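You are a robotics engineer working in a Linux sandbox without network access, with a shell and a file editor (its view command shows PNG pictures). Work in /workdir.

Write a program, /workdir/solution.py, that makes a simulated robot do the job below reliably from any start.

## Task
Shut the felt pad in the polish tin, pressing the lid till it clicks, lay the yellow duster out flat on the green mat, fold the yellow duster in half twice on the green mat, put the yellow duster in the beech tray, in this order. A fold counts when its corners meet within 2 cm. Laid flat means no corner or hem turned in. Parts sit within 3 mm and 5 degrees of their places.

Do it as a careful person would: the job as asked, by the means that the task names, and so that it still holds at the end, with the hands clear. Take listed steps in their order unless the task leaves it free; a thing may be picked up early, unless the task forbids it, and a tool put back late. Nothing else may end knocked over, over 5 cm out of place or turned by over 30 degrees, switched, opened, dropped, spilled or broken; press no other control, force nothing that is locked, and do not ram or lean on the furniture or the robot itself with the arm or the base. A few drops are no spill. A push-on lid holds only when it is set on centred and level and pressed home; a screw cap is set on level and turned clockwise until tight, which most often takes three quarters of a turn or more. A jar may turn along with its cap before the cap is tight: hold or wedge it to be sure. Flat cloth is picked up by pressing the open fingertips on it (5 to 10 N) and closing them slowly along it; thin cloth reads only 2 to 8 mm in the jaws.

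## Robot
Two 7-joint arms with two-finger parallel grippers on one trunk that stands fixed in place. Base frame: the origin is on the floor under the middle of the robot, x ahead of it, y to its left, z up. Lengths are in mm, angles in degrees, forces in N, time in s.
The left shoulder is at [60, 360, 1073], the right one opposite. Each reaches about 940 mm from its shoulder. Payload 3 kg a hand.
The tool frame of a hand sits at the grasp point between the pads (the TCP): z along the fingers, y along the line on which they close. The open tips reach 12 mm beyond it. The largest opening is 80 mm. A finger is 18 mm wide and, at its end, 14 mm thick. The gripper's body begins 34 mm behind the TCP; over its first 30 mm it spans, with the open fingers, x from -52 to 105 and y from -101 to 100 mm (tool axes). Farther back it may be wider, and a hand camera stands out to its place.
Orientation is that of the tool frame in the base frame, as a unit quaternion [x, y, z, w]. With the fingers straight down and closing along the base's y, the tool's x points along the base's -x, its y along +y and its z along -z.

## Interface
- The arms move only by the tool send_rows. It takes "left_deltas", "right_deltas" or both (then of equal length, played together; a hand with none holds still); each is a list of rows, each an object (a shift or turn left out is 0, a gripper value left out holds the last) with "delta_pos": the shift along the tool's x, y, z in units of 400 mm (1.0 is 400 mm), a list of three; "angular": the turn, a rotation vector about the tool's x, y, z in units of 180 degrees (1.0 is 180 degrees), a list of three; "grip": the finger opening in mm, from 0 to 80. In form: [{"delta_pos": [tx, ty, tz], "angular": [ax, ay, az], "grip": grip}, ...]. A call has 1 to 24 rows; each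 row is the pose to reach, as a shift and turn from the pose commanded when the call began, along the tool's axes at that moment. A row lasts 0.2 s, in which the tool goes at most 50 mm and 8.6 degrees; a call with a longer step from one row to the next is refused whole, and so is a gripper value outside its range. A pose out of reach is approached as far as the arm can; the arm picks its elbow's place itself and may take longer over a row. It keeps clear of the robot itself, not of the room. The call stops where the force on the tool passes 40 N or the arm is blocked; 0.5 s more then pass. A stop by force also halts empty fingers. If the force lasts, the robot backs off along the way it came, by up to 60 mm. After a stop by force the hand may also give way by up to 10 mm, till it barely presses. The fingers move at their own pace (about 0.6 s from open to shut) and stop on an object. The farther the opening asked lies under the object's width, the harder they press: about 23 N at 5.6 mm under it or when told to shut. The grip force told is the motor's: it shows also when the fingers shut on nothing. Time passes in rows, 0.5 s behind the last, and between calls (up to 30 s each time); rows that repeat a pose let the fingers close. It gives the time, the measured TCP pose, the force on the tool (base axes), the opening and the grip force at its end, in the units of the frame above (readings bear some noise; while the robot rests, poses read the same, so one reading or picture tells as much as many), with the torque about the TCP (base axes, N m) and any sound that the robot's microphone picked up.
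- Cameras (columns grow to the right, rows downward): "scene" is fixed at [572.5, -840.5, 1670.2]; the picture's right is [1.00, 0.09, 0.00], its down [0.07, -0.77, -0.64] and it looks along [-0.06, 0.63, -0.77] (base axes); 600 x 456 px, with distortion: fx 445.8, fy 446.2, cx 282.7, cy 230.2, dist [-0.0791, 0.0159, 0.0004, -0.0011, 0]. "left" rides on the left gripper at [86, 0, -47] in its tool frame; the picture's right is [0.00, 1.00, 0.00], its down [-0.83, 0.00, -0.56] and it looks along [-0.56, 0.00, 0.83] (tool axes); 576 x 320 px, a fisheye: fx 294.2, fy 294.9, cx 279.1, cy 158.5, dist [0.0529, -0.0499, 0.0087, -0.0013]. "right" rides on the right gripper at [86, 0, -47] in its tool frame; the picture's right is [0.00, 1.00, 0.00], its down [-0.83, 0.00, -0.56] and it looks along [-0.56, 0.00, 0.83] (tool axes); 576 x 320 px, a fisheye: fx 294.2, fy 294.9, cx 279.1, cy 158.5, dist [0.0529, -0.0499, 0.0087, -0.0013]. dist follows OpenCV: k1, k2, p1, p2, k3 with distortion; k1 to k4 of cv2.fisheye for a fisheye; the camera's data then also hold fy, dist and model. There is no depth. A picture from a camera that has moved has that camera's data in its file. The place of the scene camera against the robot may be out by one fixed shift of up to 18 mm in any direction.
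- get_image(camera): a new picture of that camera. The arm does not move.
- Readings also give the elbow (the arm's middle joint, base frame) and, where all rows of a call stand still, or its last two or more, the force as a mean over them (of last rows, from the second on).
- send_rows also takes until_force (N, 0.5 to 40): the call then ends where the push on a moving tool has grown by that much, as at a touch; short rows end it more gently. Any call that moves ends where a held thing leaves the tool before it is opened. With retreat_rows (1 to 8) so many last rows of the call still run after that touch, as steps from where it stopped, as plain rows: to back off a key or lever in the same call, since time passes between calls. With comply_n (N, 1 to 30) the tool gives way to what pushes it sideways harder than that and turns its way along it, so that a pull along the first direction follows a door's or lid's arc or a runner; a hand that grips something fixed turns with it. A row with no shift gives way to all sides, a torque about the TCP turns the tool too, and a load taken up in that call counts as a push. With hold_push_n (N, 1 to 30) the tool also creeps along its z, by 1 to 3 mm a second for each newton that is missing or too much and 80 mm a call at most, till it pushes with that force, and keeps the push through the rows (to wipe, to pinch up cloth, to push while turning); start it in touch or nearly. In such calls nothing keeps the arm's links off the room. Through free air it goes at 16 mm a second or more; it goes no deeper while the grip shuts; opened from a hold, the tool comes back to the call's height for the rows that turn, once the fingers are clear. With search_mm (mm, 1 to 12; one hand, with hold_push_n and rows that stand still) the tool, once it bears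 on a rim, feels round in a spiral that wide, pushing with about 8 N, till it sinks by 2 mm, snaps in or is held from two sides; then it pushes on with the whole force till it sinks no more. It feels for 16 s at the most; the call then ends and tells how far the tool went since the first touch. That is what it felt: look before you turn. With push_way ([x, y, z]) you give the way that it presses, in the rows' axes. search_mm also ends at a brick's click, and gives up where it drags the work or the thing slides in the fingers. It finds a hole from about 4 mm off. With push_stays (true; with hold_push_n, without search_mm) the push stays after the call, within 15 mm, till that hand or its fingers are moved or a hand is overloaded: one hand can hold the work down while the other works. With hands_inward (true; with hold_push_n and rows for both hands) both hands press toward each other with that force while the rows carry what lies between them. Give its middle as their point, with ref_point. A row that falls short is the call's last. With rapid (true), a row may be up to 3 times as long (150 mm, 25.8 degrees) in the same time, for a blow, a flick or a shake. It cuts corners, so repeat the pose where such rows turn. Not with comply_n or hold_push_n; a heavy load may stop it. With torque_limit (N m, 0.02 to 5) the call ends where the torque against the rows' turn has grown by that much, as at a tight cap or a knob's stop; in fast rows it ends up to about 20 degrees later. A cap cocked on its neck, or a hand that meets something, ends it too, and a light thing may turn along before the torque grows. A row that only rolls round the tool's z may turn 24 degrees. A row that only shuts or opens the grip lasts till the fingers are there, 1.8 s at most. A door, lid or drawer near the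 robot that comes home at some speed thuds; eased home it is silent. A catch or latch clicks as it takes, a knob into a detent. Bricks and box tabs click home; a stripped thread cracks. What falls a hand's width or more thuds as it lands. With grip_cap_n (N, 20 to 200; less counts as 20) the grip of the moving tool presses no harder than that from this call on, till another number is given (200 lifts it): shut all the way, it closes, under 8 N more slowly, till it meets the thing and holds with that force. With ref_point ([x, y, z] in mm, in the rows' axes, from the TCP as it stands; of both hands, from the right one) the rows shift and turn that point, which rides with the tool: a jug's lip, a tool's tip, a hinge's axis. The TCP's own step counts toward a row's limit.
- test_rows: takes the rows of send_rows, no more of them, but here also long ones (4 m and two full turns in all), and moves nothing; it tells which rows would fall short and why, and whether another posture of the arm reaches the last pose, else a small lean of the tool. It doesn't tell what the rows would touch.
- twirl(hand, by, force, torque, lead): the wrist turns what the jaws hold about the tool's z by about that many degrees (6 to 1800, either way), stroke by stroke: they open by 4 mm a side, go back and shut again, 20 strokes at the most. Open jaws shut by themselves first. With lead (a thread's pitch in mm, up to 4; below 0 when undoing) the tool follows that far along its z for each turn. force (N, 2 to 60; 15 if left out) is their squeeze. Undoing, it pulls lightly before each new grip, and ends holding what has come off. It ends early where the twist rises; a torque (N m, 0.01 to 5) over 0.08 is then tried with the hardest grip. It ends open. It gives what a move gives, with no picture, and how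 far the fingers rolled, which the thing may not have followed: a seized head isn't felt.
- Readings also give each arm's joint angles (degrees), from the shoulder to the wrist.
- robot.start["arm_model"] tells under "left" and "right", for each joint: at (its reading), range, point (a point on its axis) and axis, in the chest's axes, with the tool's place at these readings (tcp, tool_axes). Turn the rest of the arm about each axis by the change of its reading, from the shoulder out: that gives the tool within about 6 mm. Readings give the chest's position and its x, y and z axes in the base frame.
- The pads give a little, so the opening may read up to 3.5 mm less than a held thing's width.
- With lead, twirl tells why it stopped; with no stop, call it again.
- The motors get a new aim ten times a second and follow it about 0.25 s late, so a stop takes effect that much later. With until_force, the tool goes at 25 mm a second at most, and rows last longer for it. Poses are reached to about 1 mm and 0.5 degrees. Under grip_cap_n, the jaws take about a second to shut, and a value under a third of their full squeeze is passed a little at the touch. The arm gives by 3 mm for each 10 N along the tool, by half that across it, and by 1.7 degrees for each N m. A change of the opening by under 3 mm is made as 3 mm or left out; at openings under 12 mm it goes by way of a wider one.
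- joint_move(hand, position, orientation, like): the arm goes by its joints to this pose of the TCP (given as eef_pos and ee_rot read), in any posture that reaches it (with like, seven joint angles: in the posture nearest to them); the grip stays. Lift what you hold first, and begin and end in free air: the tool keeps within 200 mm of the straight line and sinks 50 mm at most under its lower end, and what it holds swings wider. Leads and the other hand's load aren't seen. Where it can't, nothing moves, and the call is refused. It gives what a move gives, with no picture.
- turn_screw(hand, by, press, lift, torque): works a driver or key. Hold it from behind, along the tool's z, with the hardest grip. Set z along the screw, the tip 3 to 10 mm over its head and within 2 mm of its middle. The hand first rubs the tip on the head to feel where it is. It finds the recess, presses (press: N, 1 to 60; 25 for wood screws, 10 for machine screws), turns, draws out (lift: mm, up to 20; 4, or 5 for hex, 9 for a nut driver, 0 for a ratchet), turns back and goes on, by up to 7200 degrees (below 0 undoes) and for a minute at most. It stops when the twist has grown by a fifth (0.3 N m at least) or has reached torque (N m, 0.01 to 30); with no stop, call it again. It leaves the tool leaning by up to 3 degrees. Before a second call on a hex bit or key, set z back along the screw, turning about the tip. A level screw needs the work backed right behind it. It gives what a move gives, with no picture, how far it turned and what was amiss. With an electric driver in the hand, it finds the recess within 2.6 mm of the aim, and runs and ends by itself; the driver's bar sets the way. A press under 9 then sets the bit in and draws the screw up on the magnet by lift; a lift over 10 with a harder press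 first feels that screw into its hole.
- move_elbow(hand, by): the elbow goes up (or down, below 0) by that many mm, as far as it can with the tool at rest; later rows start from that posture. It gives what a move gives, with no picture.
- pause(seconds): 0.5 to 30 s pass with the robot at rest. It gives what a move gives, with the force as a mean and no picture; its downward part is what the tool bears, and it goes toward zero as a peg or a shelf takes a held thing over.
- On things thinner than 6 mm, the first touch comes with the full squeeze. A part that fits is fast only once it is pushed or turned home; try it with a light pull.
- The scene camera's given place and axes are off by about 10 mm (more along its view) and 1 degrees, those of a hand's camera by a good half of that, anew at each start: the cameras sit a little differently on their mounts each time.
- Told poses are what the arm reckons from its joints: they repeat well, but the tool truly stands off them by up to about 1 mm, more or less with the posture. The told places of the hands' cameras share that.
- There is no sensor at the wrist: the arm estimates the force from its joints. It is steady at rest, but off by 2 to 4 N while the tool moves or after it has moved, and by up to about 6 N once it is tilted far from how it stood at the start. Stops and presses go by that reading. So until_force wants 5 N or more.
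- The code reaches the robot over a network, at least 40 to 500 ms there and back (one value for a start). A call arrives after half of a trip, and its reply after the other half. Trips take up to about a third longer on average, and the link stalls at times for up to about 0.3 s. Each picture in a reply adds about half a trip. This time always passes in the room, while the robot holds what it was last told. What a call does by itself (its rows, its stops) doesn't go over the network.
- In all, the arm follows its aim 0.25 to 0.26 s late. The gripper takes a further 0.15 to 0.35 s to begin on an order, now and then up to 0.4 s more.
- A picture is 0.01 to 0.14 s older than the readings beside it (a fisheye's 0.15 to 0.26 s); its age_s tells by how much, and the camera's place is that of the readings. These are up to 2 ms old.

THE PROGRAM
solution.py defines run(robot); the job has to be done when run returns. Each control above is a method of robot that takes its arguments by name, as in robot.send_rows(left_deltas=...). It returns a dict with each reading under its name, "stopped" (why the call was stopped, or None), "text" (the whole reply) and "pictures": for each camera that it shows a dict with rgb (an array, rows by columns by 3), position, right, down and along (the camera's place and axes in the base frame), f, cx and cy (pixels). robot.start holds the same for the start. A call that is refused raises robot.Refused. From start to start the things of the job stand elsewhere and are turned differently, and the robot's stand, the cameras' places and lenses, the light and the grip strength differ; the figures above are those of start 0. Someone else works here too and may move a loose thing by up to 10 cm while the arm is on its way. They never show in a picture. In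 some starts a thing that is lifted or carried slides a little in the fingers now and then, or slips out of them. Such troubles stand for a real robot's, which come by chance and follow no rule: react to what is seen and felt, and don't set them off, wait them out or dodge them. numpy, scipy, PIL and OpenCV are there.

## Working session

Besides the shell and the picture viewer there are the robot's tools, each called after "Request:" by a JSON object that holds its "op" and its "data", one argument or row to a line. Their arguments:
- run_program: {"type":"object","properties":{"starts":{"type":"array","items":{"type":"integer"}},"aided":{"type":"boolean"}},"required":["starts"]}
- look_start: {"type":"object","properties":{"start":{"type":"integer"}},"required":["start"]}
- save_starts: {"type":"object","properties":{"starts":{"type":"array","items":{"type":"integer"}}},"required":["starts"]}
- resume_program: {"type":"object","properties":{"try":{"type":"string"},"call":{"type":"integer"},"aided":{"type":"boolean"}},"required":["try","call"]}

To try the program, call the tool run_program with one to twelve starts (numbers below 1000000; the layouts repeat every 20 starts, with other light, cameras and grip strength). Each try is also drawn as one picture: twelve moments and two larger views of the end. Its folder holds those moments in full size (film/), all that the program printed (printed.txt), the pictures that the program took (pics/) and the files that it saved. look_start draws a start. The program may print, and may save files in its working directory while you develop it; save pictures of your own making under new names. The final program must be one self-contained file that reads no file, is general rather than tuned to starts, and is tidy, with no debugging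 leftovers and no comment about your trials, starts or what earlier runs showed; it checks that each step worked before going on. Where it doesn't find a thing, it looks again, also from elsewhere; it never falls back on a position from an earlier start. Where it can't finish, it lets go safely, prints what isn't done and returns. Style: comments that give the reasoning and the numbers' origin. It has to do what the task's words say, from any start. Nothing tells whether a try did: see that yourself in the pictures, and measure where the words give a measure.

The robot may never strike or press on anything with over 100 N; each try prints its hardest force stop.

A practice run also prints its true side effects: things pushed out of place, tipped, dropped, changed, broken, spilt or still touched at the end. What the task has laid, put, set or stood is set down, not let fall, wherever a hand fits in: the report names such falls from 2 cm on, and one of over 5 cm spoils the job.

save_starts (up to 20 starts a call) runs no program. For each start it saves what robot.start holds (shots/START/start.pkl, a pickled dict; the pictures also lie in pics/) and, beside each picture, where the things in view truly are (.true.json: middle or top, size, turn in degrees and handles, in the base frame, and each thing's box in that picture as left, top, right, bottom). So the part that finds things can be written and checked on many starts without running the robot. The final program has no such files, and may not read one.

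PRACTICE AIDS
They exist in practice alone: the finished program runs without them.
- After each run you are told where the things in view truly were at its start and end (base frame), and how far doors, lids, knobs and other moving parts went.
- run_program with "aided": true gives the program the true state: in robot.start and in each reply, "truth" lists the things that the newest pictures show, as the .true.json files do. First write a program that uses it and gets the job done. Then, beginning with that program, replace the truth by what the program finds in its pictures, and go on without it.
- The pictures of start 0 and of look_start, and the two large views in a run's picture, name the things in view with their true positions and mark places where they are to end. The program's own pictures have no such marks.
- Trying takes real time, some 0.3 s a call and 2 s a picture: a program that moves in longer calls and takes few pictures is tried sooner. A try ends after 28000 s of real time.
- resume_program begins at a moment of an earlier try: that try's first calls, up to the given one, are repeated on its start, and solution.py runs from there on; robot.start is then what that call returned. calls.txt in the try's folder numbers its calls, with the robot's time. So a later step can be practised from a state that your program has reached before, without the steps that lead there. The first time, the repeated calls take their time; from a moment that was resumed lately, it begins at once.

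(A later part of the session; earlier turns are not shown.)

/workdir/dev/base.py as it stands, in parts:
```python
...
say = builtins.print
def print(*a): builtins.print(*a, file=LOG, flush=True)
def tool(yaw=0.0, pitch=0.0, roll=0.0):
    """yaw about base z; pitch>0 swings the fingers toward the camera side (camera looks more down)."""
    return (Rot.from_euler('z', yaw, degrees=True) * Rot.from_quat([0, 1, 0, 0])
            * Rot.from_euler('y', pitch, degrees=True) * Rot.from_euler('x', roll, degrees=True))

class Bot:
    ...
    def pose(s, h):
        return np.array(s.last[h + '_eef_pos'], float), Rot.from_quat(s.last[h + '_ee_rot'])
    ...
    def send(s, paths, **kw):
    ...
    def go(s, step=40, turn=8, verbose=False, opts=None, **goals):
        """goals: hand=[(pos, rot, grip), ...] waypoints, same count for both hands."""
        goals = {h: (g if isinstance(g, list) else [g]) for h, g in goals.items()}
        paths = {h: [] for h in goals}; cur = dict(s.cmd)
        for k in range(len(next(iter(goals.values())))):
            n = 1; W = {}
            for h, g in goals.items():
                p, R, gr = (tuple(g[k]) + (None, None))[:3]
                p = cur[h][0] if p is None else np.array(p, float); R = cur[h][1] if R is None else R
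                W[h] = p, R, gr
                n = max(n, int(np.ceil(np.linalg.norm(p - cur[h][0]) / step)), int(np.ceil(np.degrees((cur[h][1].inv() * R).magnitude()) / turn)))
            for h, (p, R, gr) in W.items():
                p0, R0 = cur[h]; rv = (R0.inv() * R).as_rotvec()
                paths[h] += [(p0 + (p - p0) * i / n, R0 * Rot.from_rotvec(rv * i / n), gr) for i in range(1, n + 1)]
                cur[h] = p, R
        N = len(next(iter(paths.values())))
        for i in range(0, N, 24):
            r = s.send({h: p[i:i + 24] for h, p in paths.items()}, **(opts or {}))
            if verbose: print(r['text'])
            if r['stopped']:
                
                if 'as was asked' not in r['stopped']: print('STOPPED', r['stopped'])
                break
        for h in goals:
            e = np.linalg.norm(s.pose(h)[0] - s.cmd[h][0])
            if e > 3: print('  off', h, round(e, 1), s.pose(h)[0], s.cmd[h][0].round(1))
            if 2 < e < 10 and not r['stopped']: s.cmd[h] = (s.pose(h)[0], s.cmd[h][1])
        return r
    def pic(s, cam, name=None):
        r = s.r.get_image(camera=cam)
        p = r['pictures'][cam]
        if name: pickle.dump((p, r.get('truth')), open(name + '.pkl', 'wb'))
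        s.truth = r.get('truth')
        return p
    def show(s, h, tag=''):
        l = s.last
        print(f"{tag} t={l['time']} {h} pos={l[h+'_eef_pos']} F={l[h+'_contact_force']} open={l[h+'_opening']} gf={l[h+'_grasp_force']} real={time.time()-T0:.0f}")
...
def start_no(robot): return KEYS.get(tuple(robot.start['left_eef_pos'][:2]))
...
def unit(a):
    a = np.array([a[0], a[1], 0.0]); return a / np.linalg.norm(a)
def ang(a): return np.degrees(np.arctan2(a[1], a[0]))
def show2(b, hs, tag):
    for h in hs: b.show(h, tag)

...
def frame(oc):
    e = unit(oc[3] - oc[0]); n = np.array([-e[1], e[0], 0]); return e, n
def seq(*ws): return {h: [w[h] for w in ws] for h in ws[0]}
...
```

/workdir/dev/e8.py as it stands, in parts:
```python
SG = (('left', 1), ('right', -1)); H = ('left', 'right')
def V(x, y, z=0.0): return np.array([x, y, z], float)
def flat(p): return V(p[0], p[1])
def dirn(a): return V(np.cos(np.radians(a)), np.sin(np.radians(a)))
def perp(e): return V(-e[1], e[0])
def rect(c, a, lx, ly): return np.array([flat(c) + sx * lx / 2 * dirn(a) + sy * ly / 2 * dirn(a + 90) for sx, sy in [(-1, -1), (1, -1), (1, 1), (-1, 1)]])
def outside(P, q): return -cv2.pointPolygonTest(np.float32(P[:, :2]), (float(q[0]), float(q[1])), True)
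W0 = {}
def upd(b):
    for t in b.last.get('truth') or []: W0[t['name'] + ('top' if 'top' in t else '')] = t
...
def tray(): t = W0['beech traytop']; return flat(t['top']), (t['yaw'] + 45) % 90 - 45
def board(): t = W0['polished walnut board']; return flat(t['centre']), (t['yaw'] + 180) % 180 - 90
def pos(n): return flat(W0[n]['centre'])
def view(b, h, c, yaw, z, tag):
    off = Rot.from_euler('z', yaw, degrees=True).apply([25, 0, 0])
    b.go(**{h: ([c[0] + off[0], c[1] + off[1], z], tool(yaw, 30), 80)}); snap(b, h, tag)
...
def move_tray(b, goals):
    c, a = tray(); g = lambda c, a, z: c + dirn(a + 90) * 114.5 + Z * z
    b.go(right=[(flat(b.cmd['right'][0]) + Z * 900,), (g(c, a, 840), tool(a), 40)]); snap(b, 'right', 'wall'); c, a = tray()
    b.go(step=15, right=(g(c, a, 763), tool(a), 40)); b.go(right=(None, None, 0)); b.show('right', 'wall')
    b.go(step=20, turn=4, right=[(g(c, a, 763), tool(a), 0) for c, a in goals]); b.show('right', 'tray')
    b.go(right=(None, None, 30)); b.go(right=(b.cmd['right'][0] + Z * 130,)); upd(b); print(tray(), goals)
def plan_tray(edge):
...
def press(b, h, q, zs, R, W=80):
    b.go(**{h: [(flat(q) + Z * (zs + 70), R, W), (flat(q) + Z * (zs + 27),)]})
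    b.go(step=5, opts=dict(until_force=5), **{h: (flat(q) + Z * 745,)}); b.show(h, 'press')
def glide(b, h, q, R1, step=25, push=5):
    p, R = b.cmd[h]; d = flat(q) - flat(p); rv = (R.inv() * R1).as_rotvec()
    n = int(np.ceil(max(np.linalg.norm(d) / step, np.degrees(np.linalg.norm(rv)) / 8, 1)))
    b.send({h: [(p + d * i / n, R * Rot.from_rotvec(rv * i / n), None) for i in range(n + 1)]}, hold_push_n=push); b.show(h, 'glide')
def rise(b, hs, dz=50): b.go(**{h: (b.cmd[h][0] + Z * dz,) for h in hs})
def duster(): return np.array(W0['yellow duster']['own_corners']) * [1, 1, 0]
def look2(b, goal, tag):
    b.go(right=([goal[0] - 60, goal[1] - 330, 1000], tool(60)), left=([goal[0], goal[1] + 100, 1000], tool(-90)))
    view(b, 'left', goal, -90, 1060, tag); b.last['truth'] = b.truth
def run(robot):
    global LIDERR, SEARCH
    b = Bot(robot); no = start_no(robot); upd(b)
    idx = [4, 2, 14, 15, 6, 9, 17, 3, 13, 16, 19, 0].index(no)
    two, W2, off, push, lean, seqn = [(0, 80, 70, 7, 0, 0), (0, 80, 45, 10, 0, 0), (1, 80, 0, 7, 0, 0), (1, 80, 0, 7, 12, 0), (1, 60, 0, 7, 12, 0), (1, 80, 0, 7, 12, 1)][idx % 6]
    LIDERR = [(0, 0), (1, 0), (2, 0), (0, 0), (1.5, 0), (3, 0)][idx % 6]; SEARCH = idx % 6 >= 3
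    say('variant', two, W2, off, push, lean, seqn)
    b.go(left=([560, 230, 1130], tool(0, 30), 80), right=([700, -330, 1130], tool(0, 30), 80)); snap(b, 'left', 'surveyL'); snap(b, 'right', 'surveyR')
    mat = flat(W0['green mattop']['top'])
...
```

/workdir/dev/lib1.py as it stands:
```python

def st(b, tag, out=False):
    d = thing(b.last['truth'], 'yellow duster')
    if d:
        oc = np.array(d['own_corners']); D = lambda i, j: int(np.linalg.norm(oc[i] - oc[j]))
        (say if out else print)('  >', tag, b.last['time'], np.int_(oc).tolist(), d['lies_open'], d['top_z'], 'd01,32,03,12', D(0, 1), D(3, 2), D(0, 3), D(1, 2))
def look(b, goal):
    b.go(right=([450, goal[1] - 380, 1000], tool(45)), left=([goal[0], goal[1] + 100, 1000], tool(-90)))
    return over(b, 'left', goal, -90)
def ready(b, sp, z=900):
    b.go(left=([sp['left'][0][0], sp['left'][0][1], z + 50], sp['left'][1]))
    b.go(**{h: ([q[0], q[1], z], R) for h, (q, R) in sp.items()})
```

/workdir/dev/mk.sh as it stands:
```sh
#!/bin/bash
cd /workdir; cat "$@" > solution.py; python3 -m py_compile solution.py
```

View /workdir/viz/a.png

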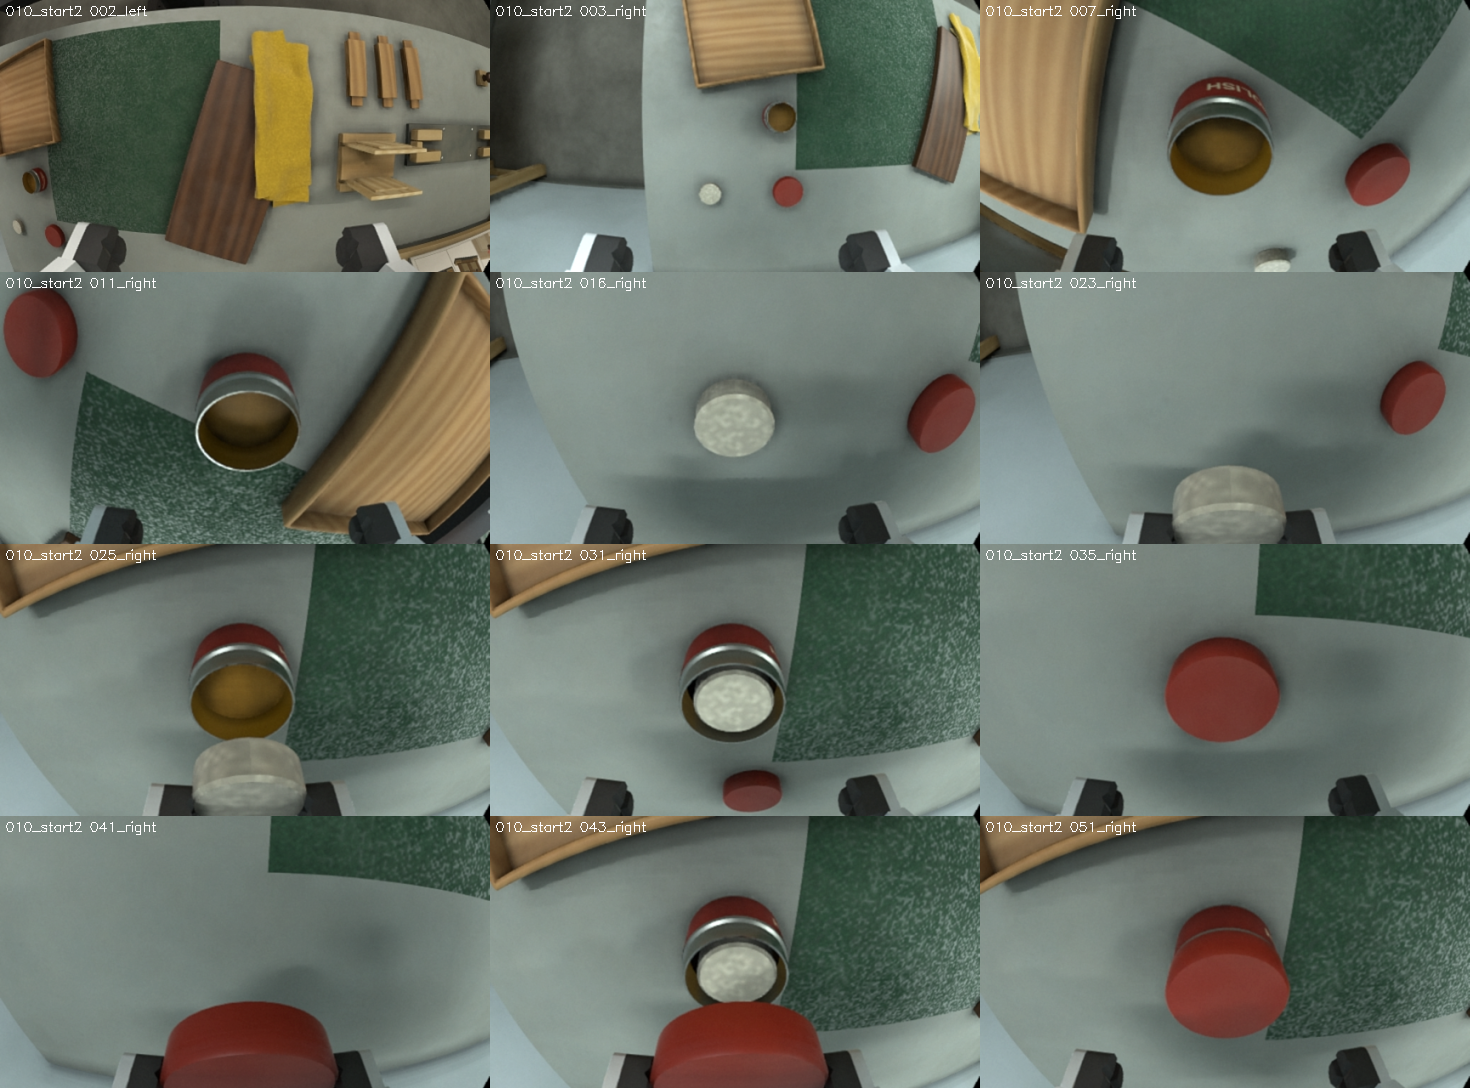

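```bash
cd /workdir; cat > dev/mp.py <<'E'
import cv2,numpy as np,glob,sys,pickle
# usage: mp.py run starts tags cols scale [crop]
run,starts,tags=sys.argv[1],sys.argv[2].split(','),sys.argv[3].split(',')
cols=int(sys.argv[4]); sc=float(sys.argv[5]); crop=len(sys.argv)>6
ims=[]
for s in starts:
    for t in tags:
        fs=sorted(glob.glob(f'/workdir/runs/{run}_start{s}/p*_{t}.pkl'))
        if not fs: ims.append(None); continue
        for f in (fs if '*' in t else fs[-1:]):
            i=pickle.load(open(f,'rb'))[0]['rgb'][:,:,::-1]
            if i.shape[0]!=320: i=cv2.resize(i,(576,320))
            if crop: i=i[:,110:450]
            i=np.clip(i*1.2,0,255).astype(np.uint8); i=cv2.resize(i,None,fx=sc,fy=sc,interpolation=cv2.INTER_CUBIC if sc>1 else cv2.INTER_AREA)
            cv2.putText(i,f'{s} '+f.split('/')[-1][:-4],(3,12),0,.42,(255,255,255),1); ims.append(i)
z=next(i for i in ims if i is not None)*0; ims=[z if i is None else i for i in ims]
while len(ims)%cols: ims.append(z)
cv2.imwrite('/workdir/viz/a.png',np.vstack([np.hstack(ims[i:i+cols]) for i in range(0,len(ims),cols)]))
E
python dev/mp.py 010 2,15,6,17,16,19,0 strip1,flat,fold1,fold2,final 5 0.8 c
```

```text
(no output)
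```

View /workdir/viz/a.png

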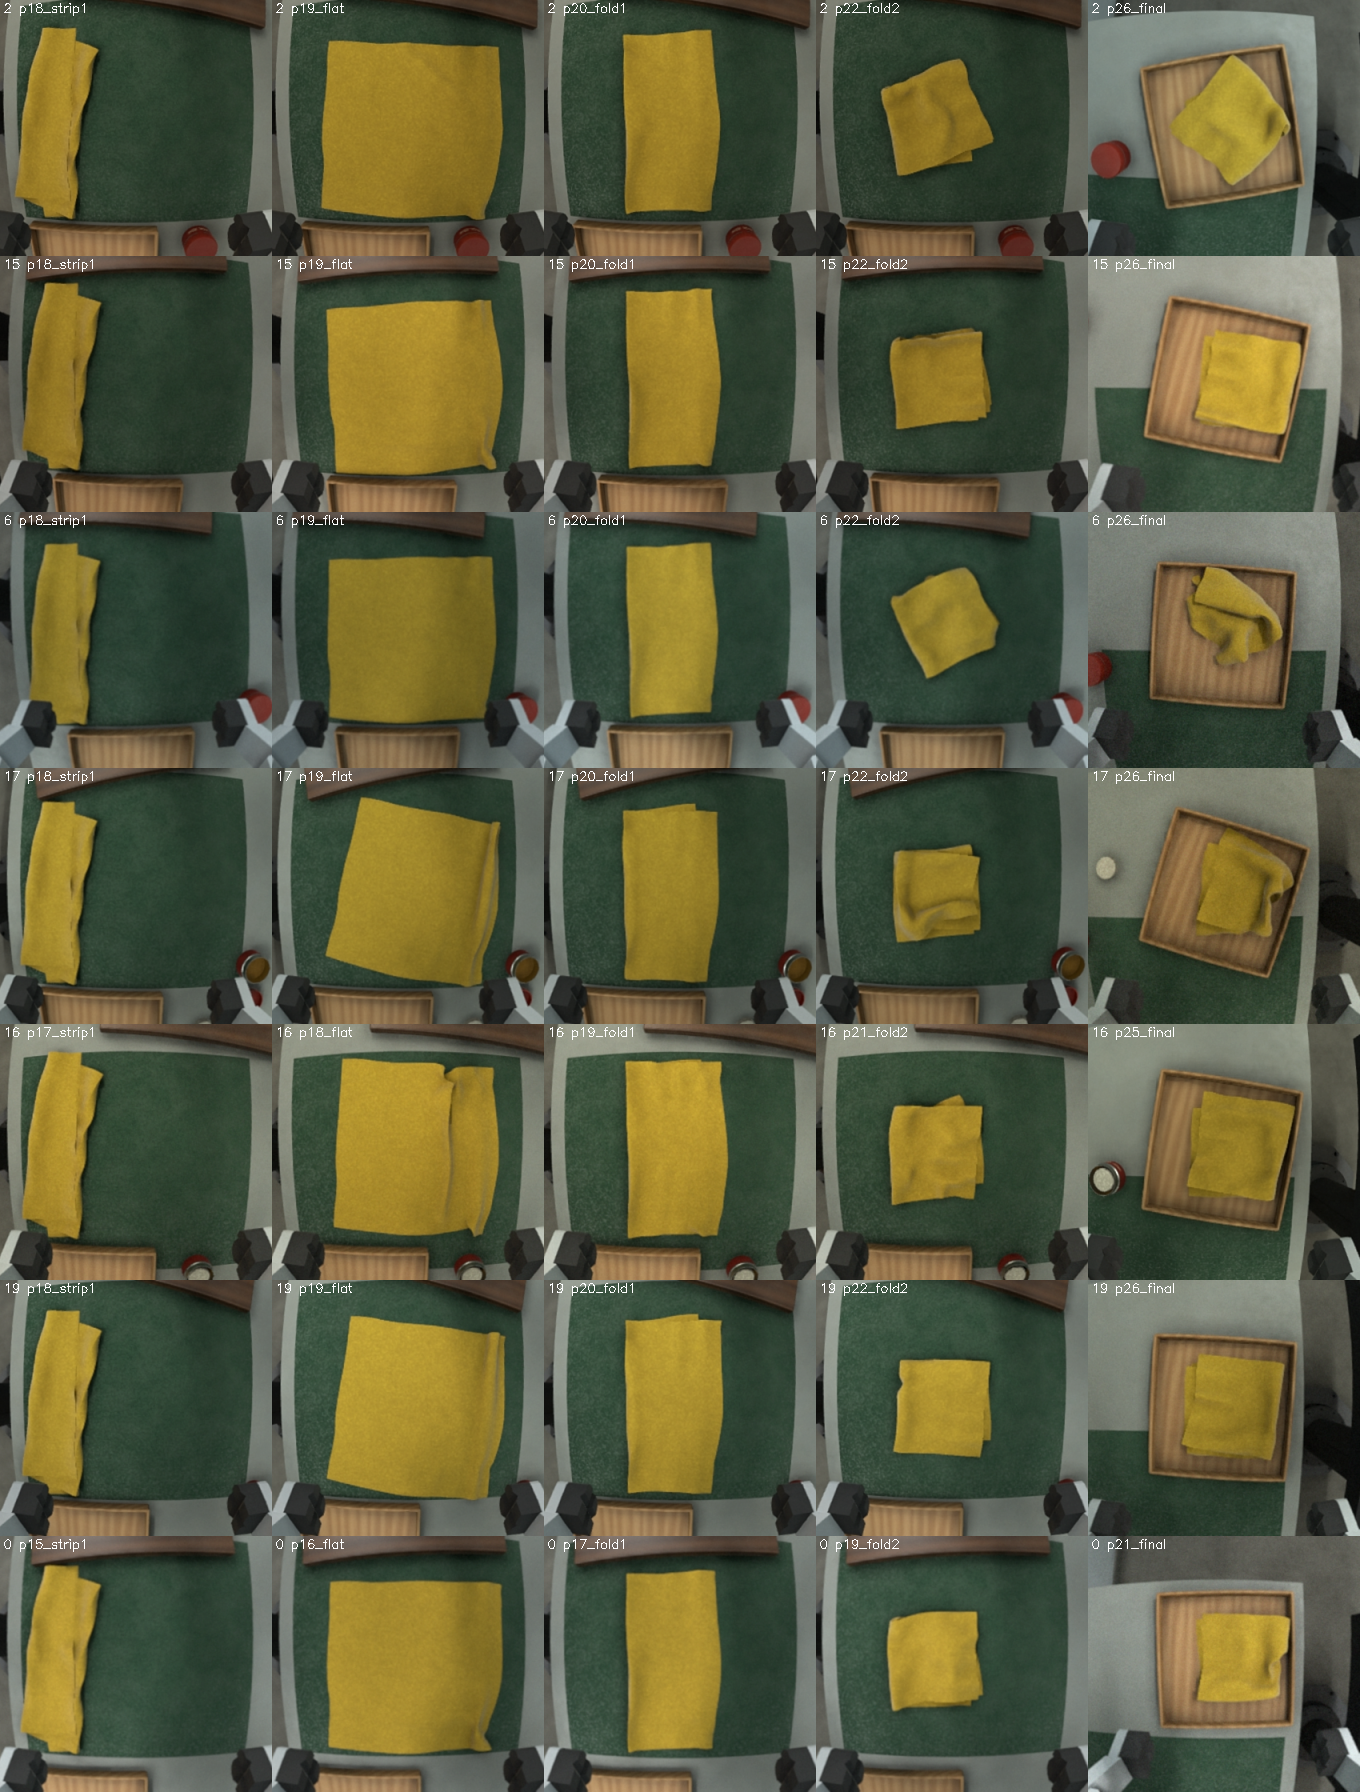

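```bash
cd /workdir; cat > dev/zs.py <<'E'
import cv2,numpy as np,glob,sys,json
run,starts=sys.argv[1],sys.argv[2].split(','); cols=int(sys.argv[3])
ims=[]
for s in starts:
    for f in sorted(glob.glob(f'/workdir/runs/{run}_start{s}/pics/*_scene.png'))[1:]:
        i=cv2.imread(f); h=cv2.cvtColor(i,cv2.COLOR_BGR2HSV); m=((h[...,0]>17)&(h[...,0]<35)&(h[...,1]>150)&(h[...,2]>50)).astype(np.uint8)
        n,l,st,c=cv2.connectedComponentsWithStats(m)
        if n<2: continue
        k=1+np.argmax(st[1:,4]); x,y=c[k].astype(int); i=cv2.copyMakeBorder(i,70,70,70,70,0)[y:y+130,x+10:x+130]
        i=cv2.resize(np.clip(i*1.3,0,255).astype(np.uint8),None,fx=2.6,fy=2.6,interpolation=cv2.INTER_CUBIC); cv2.putText(i,s+' '+f[-13:-10],(3,14),0,.5,(255,255,255),1); ims.append(i)
while len(ims)%cols: ims.append(ims[0]*0)
cv2.imwrite('/workdir/viz/a.png',np.vstack([np.hstack(ims[i:i+cols]) for i in range(0,len(ims),cols)]))
E
python dev/zs.py 010 2,15,13,16,19,0 4; for s in 15 0 13; do grep -E "^  > (turned|hang2|down2|fold2|hang3|down3|final)" runs/010_start$s/log.txt; done; for s in 14 3 17 19 16 13; do echo $s; grep -E "^  > pulled|^(pinch|shut|opened|spread)" runs/010_start$s/log.txt | head -9 | cut -c1-120; done
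```

```text
  > turned 194.9 [[641, -192, 741], [645, -197, 745], [337, -203, 743], [339, -203, 741]] 0.51 756.0 d01,32,03,12 7 2 302 308
  > down2 217.0 [[554, -180, 741], [547, -189, 747], [533, -194, 745], [556, -167, 741]] 0.22 781.0 d01,32,03,12 12 35 13 15
  > hang3 256.5 [[527, -394, 810], [527, -402, 827], [496, -388, 818], [514, -381, 810]] 0.1 962.0 d01,32,03,12 18 20 18 35
  > down3 260.9 [[503, -390, 748], [484, -401, 748], [453, -391, 749], [501, -380, 747]] 0.24 787.0 d01,32,03,12 21 49 10 32
  > turned 196.6 [[691, -141, 741], [696, -148, 741], [387, -152, 744], [388, -150, 741]] 0.52 757.0 d01,32,03,12 8 3 303 309
  > down2 234.6 [[586, -138, 741], [576, -145, 742], [568, -156, 746], [575, -130, 742]] 0.21 791.0 d01,32,03,12 12 27 13 14
  > hang3 267.2 [[522, -451, 805], [522, -455, 820], [486, -466, 803], [507, -449, 811]] 0.1 968.0 d01,32,03,12 15 28 16 41
  > down3 272.6 [[494, -465, 747], [484, -472, 749], [461, -478, 748], [483, -460, 747]] 0.21 796.0 d01,32,03,12 12 28 12 23
  > turned 167.1 [[751, -43, 741], [736, -80, 741], [428, -70, 744], [449, -71, 741]] 0.54 756.0 d01,32,03,12 39 21 303 308
  > down2 188.7 [[654, -42, 741], [630, -86, 745], [632, -72, 741], [620, -73, 743]] 0.23 784.0 d01,32,03,12 50 12 46 14
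  > hang3 225.8 [[685, -313, 792], [713, -340, 827], [634, -324, 791], [653, -335, 820]] 0.11 964.0 d01,32,03,12 52 36 47 88
  > down3 229.9 [[672, -315, 759], [644, -342, 758], [625, -348, 754], [635, -341, 754]] 0.24 786.0 d01,32,03,12 38 12 45 20
14
pinch t=116.8 left pos=[462.4, 65.2, 755.4] F=[0.8, -0.4, 7.2] open=0.0 gf=21.8 real=413
pinch t=116.8 right pos=[454.9, -155.7, 755.3] F=[-1.1, -2.7, 7.1] open=2.7 gf=8.7 real=413
shut t=117.9 left pos=[462.2, 65.4, 755.7] F=[1.6, -1.0, 4.0] open=0.0 gf=21.6 real=422
shut t=117.9 right pos=[454.7, -155.7, 755.6] F=[-0.1, -2.0, 2.6] open=2.7 gf=8.9 real=422
opened t=123.0 left pos=[693.4, 32.6, 755.3] F=[1.3, -0.3, -0.1] open=0.0 gf=21.9 real=458
opened t=123.0 right pos=[686.4, -191.2, 755.7] F=[-0.8, -0.3, -0.2] open=2.4 gf=8.3 real=458
  > pulled 123.0 [[427, 43, 741], [536, 0, 750], [707, -236, 741], [445, -254, 741]] 0.66 766.0 d01,32,03,12 117 262 297
spread t=125.8 left pos=[716.3, 32.9, 752.2] F=[-2.7, 0.7, 3.5] open=44.9 gf=1.4 real=477
spread t=125.8 right pos=[710.7, -190.9, 753.7] F=[-3.1, -0.4, 4.7] open=43.9 gf=0.0 real=477
3
pinch t=122.9 left pos=[411.7, 11.5, 754.6] F=[-1.6, -0.1, 7.1] open=2.5 gf=12.1 real=367
pinch t=122.9 right pos=[410.2, -207.9, 755.6] F=[-0.3, 0.9, 7.1] open=3.8 gf=8.6 real=367
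shut t=123.9 left pos=[411.6, 11.9, 754.9] F=[-0.8, -2.1, 2.4] open=2.5 gf=12.0 real=375
shut t=123.9 right pos=[409.9, -207.9, 756.0] F=[1.6, 0.9, 1.4] open=3.8 gf=8.2 real=375
opened t=128.6 left pos=[643.8, -19.3, 756.8] F=[1.2, -1.5, 4.5] open=2.5 gf=11.9 real=410
opened t=128.6 right pos=[638.2, -242.6, 757.6] F=[0.4, 0.9, 2.4] open=3.6 gf=8.4 real=410
  > pulled 128.6 [[469, -108, 741], [664, 2, 741], [670, -266, 749], [551, -280, 741]] 0.41 766.0 d01,32,03,12 223 120 1
spread t=131.1 left pos=[668.3, -18.8, 754.2] F=[-2.0, -1.0, 1.2] open=44.2 gf=0.0 real=429
spread t=131.1 right pos=[661.8, -242.1, 755.1] F=[-0.6, 1.5, 3.5] open=43.8 gf=0.6 real=429
17
pinch t=119.8 left pos=[458.6, 214.2, 755.0] F=[-1.4, 0.8, 7.4] open=2.5 gf=11.8 real=359
pinch t=119.8 right pos=[455.7, -8.9, 755.0] F=[-1.2, 0.4, 7.0] open=2.5 gf=8.4 real=359
shut t=120.8 left pos=[458.5, 214.1, 755.4] F=[-0.3, 0.5, 2.3] open=2.5 gf=11.9 real=366
shut t=120.8 right pos=[455.7, -8.8, 755.1] F=[-0.7, -1.0, 4.6] open=2.5 gf=8.0 real=366
opened t=126.2 left pos=[690.3, 181.5, 756.7] F=[0.2, -0.7, 0.4] open=2.5 gf=11.9 real=402
opened t=126.2 right pos=[684.3, -41.0, 757.2] F=[0.2, 0.1, 3.0] open=2.5 gf=8.6 real=402
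  > pulled 126.2 [[463, 217, 741], [708, 205, 741], [711, -82, 741], [441, -80, 741]] 0.84 765.0 d01,32,03,12 245 270 29
spread t=128.8 left pos=[714.6, 182.0, 755.2] F=[-1.1, 0.6, 2.7] open=44.0 gf=0.0 real=420
spread t=128.8 right pos=[709.0, -41.3, 754.6] F=[1.9, 0.6, -0.6] open=44.5 gf=0.1 real=420
19
pinch t=131.1 left pos=[407.6, 164.1, 754.9] F=[-0.4, 1.0, 8.7] open=2.2 gf=36.7 real=404
pinch t=131.1 right pos=[401.5, -58.7, 755.5] F=[0.1, 0.7, 6.6] open=2.2 gf=36.9 real=404
shut t=132.1 left pos=[407.5, 164.1, 755.3] F=[-0.2, 0.4, 4.3] open=2.2 gf=37.6 real=411
shut t=132.1 right pos=[401.9, -59.3, 756.0] F=[0.4, 1.4, 3.1] open=2.2 gf=36.9 real=411
opened t=136.8 left pos=[639.8, 129.2, 756.8] F=[0.0, 0.8, 2.3] open=2.2 gf=36.8 real=446
opened t=136.8 right pos=[632.6, -94.5, 757.7] F=[1.9, 2.4, 2.4] open=2.2 gf=36.7 real=446
  > pulled 136.8 [[413, 167, 741], [659, 152, 741], [662, -129, 751], [389, -130, 741]] 0.84 765.0 d01,32,03,12 246 273 
spread t=139.2 left pos=[664.8, 130.5, 753.7] F=[-2.0, 0.9, 3.7] open=44.2 gf=0.0 real=460
spread t=139.2 right pos=[656.9, -94.5, 754.1] F=[-1.4, -1.0, 3.6] open=43.5 gf=0.1 real=460
16
pinch t=128.3 left pos=[410.0, 169.2, 755.4] F=[1.5, -1.4, 5.7] open=3.4 gf=4.4 real=414
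pinch t=128.3 right pos=[407.0, -52.1, 755.0] F=[-2.3, 0.9, 7.3] open=2.6 gf=14.8 real=414
shut t=129.4 left pos=[409.8, 169.5, 755.7] F=[0.4, -1.3, 3.0] open=3.4 gf=4.5 real=423
shut t=129.4 right pos=[407.0, -52.0, 755.2] F=[-2.0, 0.7, 2.4] open=2.3 gf=14.2 real=423
opened t=134.5 left pos=[641.4, 137.9, 756.9] F=[1.9, -1.1, 3.5] open=2.3 gf=40.3 real=459
opened t=134.5 right pos=[635.5, -86.1, 755.5] F=[-0.4, 2.3, 1.4] open=2.6 gf=14.8 real=459
  > pulled 134.5 [[427, 193, 741], [672, 151, 742], [651, -133, 749], [393, -106, 741]] 0.81 764.0 d01,32,03,12 248 259 
spread t=137.1 left pos=[665.3, 138.4, 754.7] F=[-1.3, 0.2, 1.2] open=44.2 gf=0.0 real=476
spread t=137.1 right pos=[659.9, -85.5, 753.6] F=[-2.5, 1.2, 5.6] open=44.2 gf=0.3 real=476
13
pinch t=115.2 left pos=[459.9, 147.6, 754.4] F=[-1.1, 1.2, 7.7] open=2.6 gf=15.0 real=383
pinch t=115.2 right pos=[458.2, -75.5, 755.1] F=[-0.9, -0.2, 6.6] open=2.6 gf=14.3 real=383
shut t=116.1 left pos=[459.7, 147.7, 754.7] F=[0.3, 0.3, 2.7] open=2.6 gf=15.1 real=391
shut t=116.1 right pos=[458.3, -75.7, 755.3] F=[-0.9, -0.4, 4.2] open=2.6 gf=14.0 real=391
opened t=121.8 left pos=[692.8, 113.5, 756.0] F=[0.7, 0.8, 0.2] open=2.6 gf=15.4 real=433
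opened t=121.8 right pos=[685.3, -110.3, 756.5] F=[1.7, 0.3, 0.6] open=2.6 gf=14.5 real=433
  > pulled 121.8 [[464, 152, 741], [712, 134, 741], [706, -146, 760], [437, -145, 741]] 0.85 761.0 d01,32,03,12 248 269 
spread t=124.2 left pos=[717.1, 113.4, 753.3] F=[-0.7, 1.6, 5.5] open=44.2 gf=0.0 real=452
spread t=124.2 right pos=[709.8, -109.4, 753.7] F=[-0.8, 0.3, 5.4] open=44.2 gf=0.1 real=452
```

View /workdir/viz/a.png

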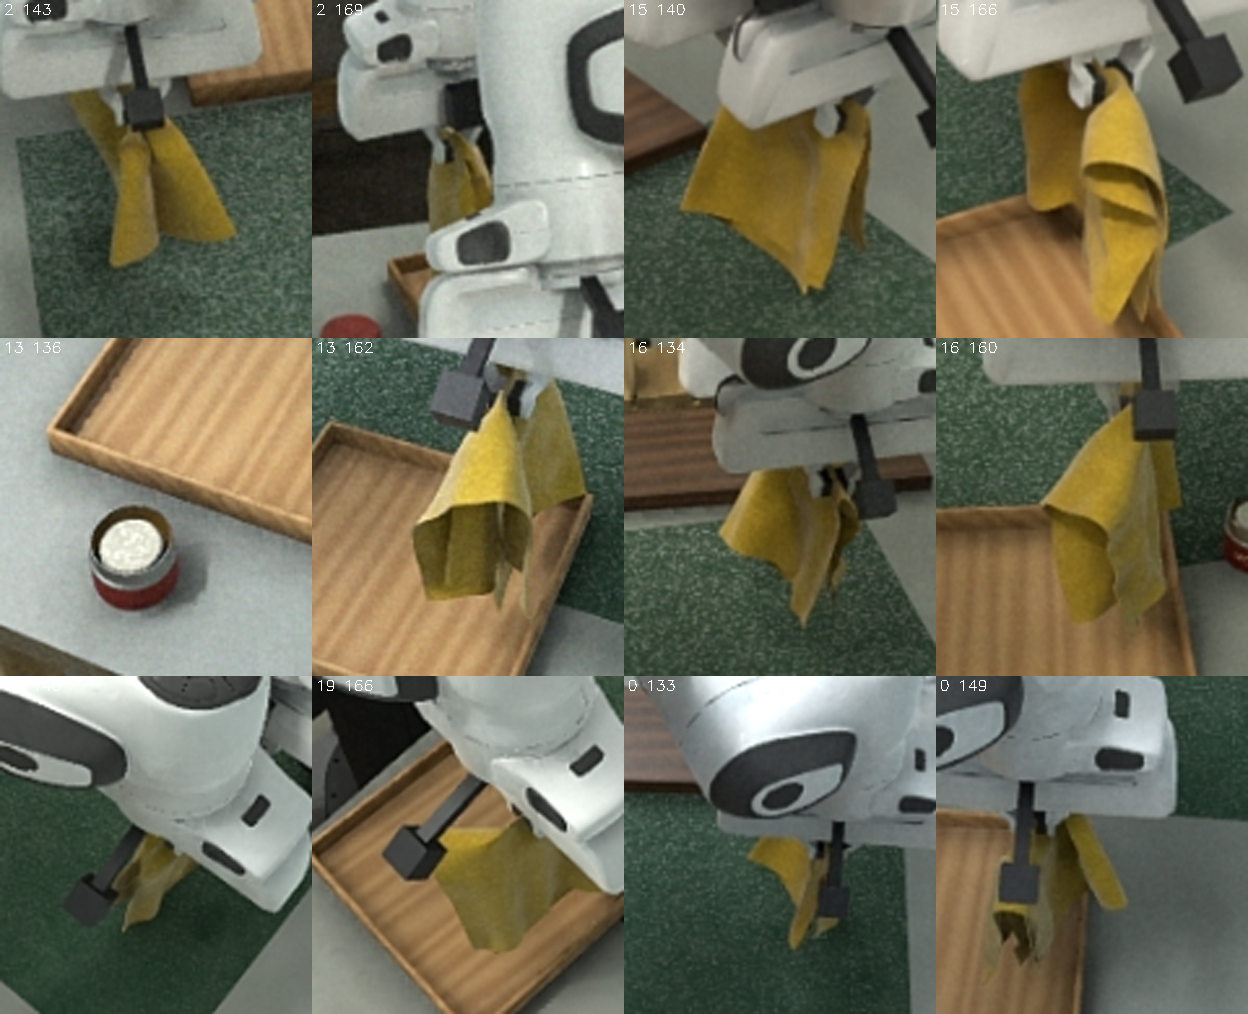

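```bash
cd /workdir; python - <<'E'
s=open('dev/e8.py').read()
open('dev/lib2.py','w').write(s[:s.index('def run(robot)')])
s=open('dev/base.py').read()
s=s.replace("""if e > 3: print('  off', h, round(e, 1), s.pose(h)[0], s.cmd[h][0].round(1))
            if 2 < e < 10 and not r['stopped']: s.cmd[h] = (s.pose(h)[0], s.cmd[h][1])""","""if e > 2: print('  off', h, round(e, 1), s.pose(h)[0], s.cmd[h][0].round(1), [l for l in r['text'].split(chr(10)) if not l.startswith(('left_', 'right_', 'chest', 'time', 'left joints', 'right joints', 'truth'))])
            if 2 < e and not r['stopped']:
                s.last = s.r.pause(seconds=0.5); e = np.linalg.norm(s.pose(h)[0] - s.cmd[h][0]); print('     then', round(e, 1))
                if e > 1.5: s.cmd[h] = (s.pose(h)[0], s.cmd[h][1])""")
open('dev/base.py','w').write(s)
E
cat > dev/lib3.py <<'E'
def land(b, sp, Ws, zs=743):
    P = {h: flat(q) + Z * zs - R.apply([0, 0, 12]) for h, (q, R) in sp.items()}
    b.go(**{h: [(P[h] + Z * 60, sp[h][1], Ws[h]), (P[h] + Z * 10,)] for h in P})
    b.go(step=4, opts=dict(until_force=5), **{h: (P[h] - Z * 20,) for h in P}); show2(b, P, 'touch')
def gather(b, sp, Ws, push=7, to=None, cap=None):
    to = to or {h: 0 for h in sp}
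    b.send({h: [(b.cmd[h][0], sp[h][1], w) for w in [Ws[h], Ws[h], to[h]]] for h in sp}, hold_push_n=push, **({'grip_cap_n': cap} if cap else {})); show2(b, sp, 'pinch')
    for h in sp: b.cmd[h] = (b.cmd[h][0] - Z * 2, sp[h][1])
    b.send({h: [(b.cmd[h][0] + Z * 2, sp[h][1], to[h])] * 2 for h in sp}); show2(b, sp, 'shut')
def spread(b, sp, W, drag=None):
    b.go(step=3, opts=dict(until_force=5), **{h: (flat(b.cmd[h][0]) + Z * 745,) for h in sp}); show2(b, sp, 'touch')
    b.send({h: [(b.cmd[h][0], sp[h][1], g) for g in (0, 0, 0, W, W)] for h in sp}, hold_push_n=6); show2(b, sp, 'spread')
def stretch(b, goal, pair):
    oc = duster(); pl, pr = oc[pair[0]], oc[pair[1]]; u = unit(pl - pr); lack = 424 - np.linalg.norm(pl - pr)
    sp = {'left': (pl - 32 * u, tool(-90)), 'right': (pr + 32 * u, tool(90))}
    ready(b, sp, 850); land(b, sp, {h: 0 for h in H}, 746)
    d = max(lack, 0) / 2 + 5; N = int(np.ceil(d / 4))
    b.send({h: [(b.cmd[h][0] + sg * u * d * max(i, 0) / N, sp[h][1], 0) for i in range(-2, N + 1)] for h, sg in SG}, hold_push_n=5); show2(b, H, 'stretched')
    rise(b, H, 60); upd(b); st(b, 'stretch'); print('   diag', lack, np.linalg.norm(duster()[0] - duster()[2]), np.linalg.norm(duster()[1] - duster()[3]))
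def fetch(b):
    mat = flat(W0['green mattop']['top'])
    low = rect(*board(), 360, 170)[:, 1].min() - mat[1]; high = rect(*tray(), 236, 236)[:, 1].max() - mat[1]
    L = np.clip(low - 175, -25, 55); home = None
    b.go(right=([450, -450, 1000], tool(0)))
    if high + 180 < L: L = max(high + 180, min(L, 19))
    else: move_tray(b, plan_tray(mat[1] + L - 180))
    goal = mat + V(0, L); print('lane', L, low, high)
    b.go(right=([goal[0] - 60, goal[1] - 330, 1000], tool(60)))
    q = np.array(W0['yellow duster']['corners']); c = pos('yellow duster'); q = q[np.argsort(q[:, 0])]; u = unit(q[2:].mean(0) - q[:2].mean(0))
    bc, ba = board(); B = rect(bc, ba, 360, 170)
    cands = [(abs(k) + 3 * abs(l - 12), c + k * u + l * perp(u)) for k in range(-110, 111, 5) for l in range(-15, 21, 5)]
    p = min([x for x in cands if max(outside(B, x[1] + s * 47 * u) for s in (1, -1)) < -10], key=lambda x: x[0])[1]; print('press offset', p - c)
    b.go(left=(p + Z * 900, tool(ang(u) - 90)))
    press(b, 'left', p, 770, tool(ang(u) - 90))
    nb = dirn(ba - 90); p1 = p + nb * (85 + 22 - (p - bc) @ nb)
    glide(b, 'left', p1, tool(ba - 90))
    b.go(step=5, opts=dict(until_force=5), left=(flat(b.cmd['left'][0]) + Z * 745,)); b.show('left', 'retouch')
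    glide(b, 'left', goal + V((p - c) @ u, -30), tool(-90)); rise(b, ['left'], 60)
    view(b, 'left', goal, -90, 1060, 'strip0'); b.last['truth'] = b.truth; st(b, 'strip0')
    oc = duster(); e, n = frame(oc); p = oc[0] + 131 * e + 42 * n; a0 = ang(e) - 12
    press(b, 'left', p, 750, tool(a0 - 90))
    glide(b, 'left', goal, tool(a0 - 90 - 45 - ang(e) / 2)); glide(b, 'left', goal + V(-128, 0), tool(-192)); rise(b, ['left'], 60)
    view(b, 'left', goal, -90, 1060, 'strip1'); b.last['truth'] = b.truth; st(b, 'strip1')
    return goal
def unpleat(b, goal, cap):
    oc = duster(); e, n = frame(oc); o = oc[0]; S = [[int((c - o) @ e), int((c - o) @ n)] for c in oc[1:]]
    P = lambda s, t, z=0: o + s * e + t * n + Z * z
    a = {'left': (S[0][0] + 27, S[0][1] - 32), 'right': (232, 24)}; z1 = {'left': (27, 275), 'right': (268, 270)}; hh = 115
    sp = {h: (P(*a[h]), tool(ang(n) - sg * 90)) for h, sg in SG}; Ws = {h: 38 for h in H}
    ready(b, sp); land(b, sp, Ws, 746); gather(b, sp, Ws, cap=cap); say('  tt', S, [(b.last[h + '_opening'], b.last[h + '_grasp_force']) for h in H])
    def w(k, z, g=0): return {h: (P(*(np.array(a[h]) * (1 - k) + np.array(z1[h]) * k), 755 + z), sp[h][1], g) for h in H}
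    b.go(step=30, **seq(w(.12, hh * .65), w(.5, hh), w(.85, hh * .7), w(1.04, 30))); b.go(step=10, **w(1, 6)); show2(b, H, 'opened'); st(b, 'pulled')
    spread(b, sp, 46); rise(b, H)
    look2(b, goal, 'flat0'); st(b, 'flat0', 1)
def fold1(b, goal, offs=(0, 0)):
    oc = duster()
    mL, mR = (oc[0] + oc[1]) / 2, (oc[3] + oc[2]) / 2; e = unit(mR - mL); n = perp(e)
    sp = {'left': (mL + 22 * e + offs[0] * n, tool(ang(n) - 90)), 'right': (mR - 22 * e + offs[1] * n, tool(ang(n) + 90))}; Ws = {h: 44 for h in H}
    ready(b, sp); land(b, sp, Ws); gather(b, sp, Ws)
    if min(b.last[h + '_opening'] for h in H) < 1: say('missed'); return False
    half = np.linalg.norm(mR - mL) / 2 - 22
    def at(x, z, g=0): return {h: ([x, goal[1] + sg * half, z], tool(-sg * 90), g) for h, sg in SG}
    x0 = (mL[0] + mR[0]) / 2
    b.go(step=25, **seq(at(x0, 930), at(goal[0] + 110, 925))); st(b, 'hang1'); show2(b, H, 'hang1')
    xe = goal[0] - 75
    b.go(step=20, **seq(at(goal[0] + 80, 885), at(xe + 30, 775), at(xe, 760))); st(b, 'down1')
    b.go(step=10, **seq(at(xe - 5, 762, 30), at(xe - 10, 770, 30), at(xe - 15, 810, 30)))
    look2(b, goal, 'fold1'); st(b, 'fold1'); oc = duster()
    mL, mR = (oc[0] + oc[1]) / 2, (oc[3] + oc[2]) / 2; e = unit(mR - mL); n = perp(e)
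    press(b, 'left', (mL + mR) / 2 - 72 * n, 746, tool(ang(n))); glide(b, 'left', goal, tool(-90)); rise(b, ['left'], 60)
    view(b, 'left', goal, -90, 1060, 'turned'); b.last['truth'] = b.truth; st(b, 'turned')
    return True
def rel(tag, u, v, pairs=False):
    """corner offsets: along u (length, away from fold 2) and v (toward the open edge)"""
    oc = np.array(W0['yellow duster']['own_corners']); D = max(np.linalg.norm(oc[i] - oc[j]) for i in range(4) for j in range(4))
    f = lambda d: (int(round(d @ u)), int(round(d @ v)))
    if pairs: say('  ', tag, 'c1-c0', f(oc[1] - oc[0]), 'c2-c3', f((oc[2] - oc[3]) - 2 * ((oc[2] - oc[3]) @ u) * u))
    else: say('  ', tag, 'max', int(D), 'c1,c0,c3,c2', [f(oc[i] - oc.mean(0)) for i in (1, 0, 3, 2)], W0['yellow duster']['lies_open'], W0['yellow duster']['top_z'])
E
cat > dev/e9.py <<'E'
def run(robot):
    b = Bot(robot); no = start_no(robot); upd(b)
    idx = [0, 20, 40, 60, 11, 31, 51, 71, 7, 27, 10, 30].index(no)
    v = dict(WL=80, WR=80, iL=26, iR=15, push=7, drag=35, loose=0, first=None, wide=0, tilt=0)
    ch = [{}, dict(drag=0), dict(WL=60, WR=60), dict(WL=50, WR=50, push=10), dict(loose=13), dict(iL=42), dict(push=11), dict(push=4), dict(first='right'), dict(wide=8), dict(WL=60, WR=80), dict(tilt=12)][idx]
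    v.update(ch); lift, gap, Wc = [(60, 6, 50), (90, 6, 50), (60, -10, 50), (90, 6, 70)][idx % 4]; cap = 40 if idx % 2 else None
    say('variant', ch, lift, gap, Wc, cap)
    goal = fetch(b); unpleat(b, goal, cap)
    if W0['yellow duster']['lies_open'] < 0.85: return
    stretch(b, goal, (1, 3)); stretch(b, goal, (0, 2))
    look2(b, goal, 'flat'); st(b, 'flat', 1)
    if not fold1(b, goal): return
    oc = duster()
    mL, mR = (oc[0] + oc[1]) / 2, (oc[3] + oc[2]) / 2; e = unit(mR - mL); n = perp(e); m = (mL + mR) / 2   # n points to the open edge (-y)
    rel('fold1', -e, n, True)
    lat = {'left': 146 - v['iL'], 'right': v['iR']}; sgn = dict(SG); Ws = {'left': v['WL'], 'right': v['WR']}; to = {'left': 0, 'right': v['loose']}
    sp = {h: (m - lat[h] * n, tool(ang(n) + (0 if h == 'left' else 180), -10 if v['iL'] > 30 else 0)) for h in H}
    ready(b, sp)
    for hs in ([H] if not v['first'] else [['right'], ['left']]):
        s1 = {h: sp[h] for h in hs}; land(b, s1, Ws, 745); gather(b, s1, Ws, v['push'], to)
    say('   f2', [(b.last[h + '_opening'], b.last[h + '_grasp_force']) for h in H])
    def at(x, z, g=None, k=1): return {h: ([x, goal[1] - 73 + lat[h] + sgn[h] * k * v['wide'] / 2, z + (-v['tilt'] * k * (z > 800) if h == 'left' else 0)], tool(-sgn[h] * 90, -10 if v['iL'] > 30 else 0), to[h] if g is None else g) for h in H}
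    xs = goal[0] + 60 + v['drag']; xe = goal[0] - 65
    b.go(step=20, **seq(at(m[0], 915), at(xs + 20, 910))); st(b, 'hang2'); show2(b, H, 'hang2'); b.pic('scene')
    b.go(step=15, **seq(at(xs - 10, 862), at(xe + 25, 778), at(xe, 765))); st(b, 'down2')
    b.go(step=10, **seq(at(xe - 5, 767, 40), at(xe - 15, 775, 40), at(xe - 25, 820, 40)))
    look2(b, goal, 'fold2'); st(b, 'fold2'); rel('fold2', V(1, 0), V(0, -1))
    b.go(left=([goal[0], goal[1] + 300, 1050],))
    # turn the packet so that its second fold faces the tray
    tc, ta = tray(); u = dirn(ta - 90)
    press(b, 'right', pos('yellow duster'), 760, tool(0), 60); glide(b, 'right', tc - u * 255, tool(90 + ta)); rise(b, ['right'], 60)
    view(b, 'right', tc - u * 255, 90, 1060, 'packet'); rel('turned', -u, -perp(u) * -1)
    q = np.array(W0['yellow duster']['corners']); c = pos('yellow duster'); front = max((flat(p) - c) @ u for p in q); print(q, c)
    g = c + u * (front + gap - Wc / 2); R = tool(ta); sp = {'right': (g, R)}; Ws = {'right': Wc}
    land(b, sp, Ws, 760); gather(b, sp, Ws); say('   carry', b.last['right_opening'], b.last['right_grasp_force'])
    def at(s, z, g=0): return (tc + u * s + Z * z, R, g)
    s0 = (g - tc) @ u
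    b.go(step=15, right=[at(s0 + 20, 755 + lift), at(-20, 755 + lift), at(40, 790), at(68, 772)]); st(b, 'down3')
    b.go(step=10, right=[at(70, 774, 30), at(73, 782, 30), at(78, 830, 30)])
    view(b, 'right', tc, 90, 1060, 'final'); b.last['truth'] = b.truth; st(b, 'final'); rel('final', -u, perp(u))
E
sh dev/mk.sh dev/base.py dev/lib1.py dev/lib2.py dev/lib3.py dev/e9.py
```

```text
(no output)
```

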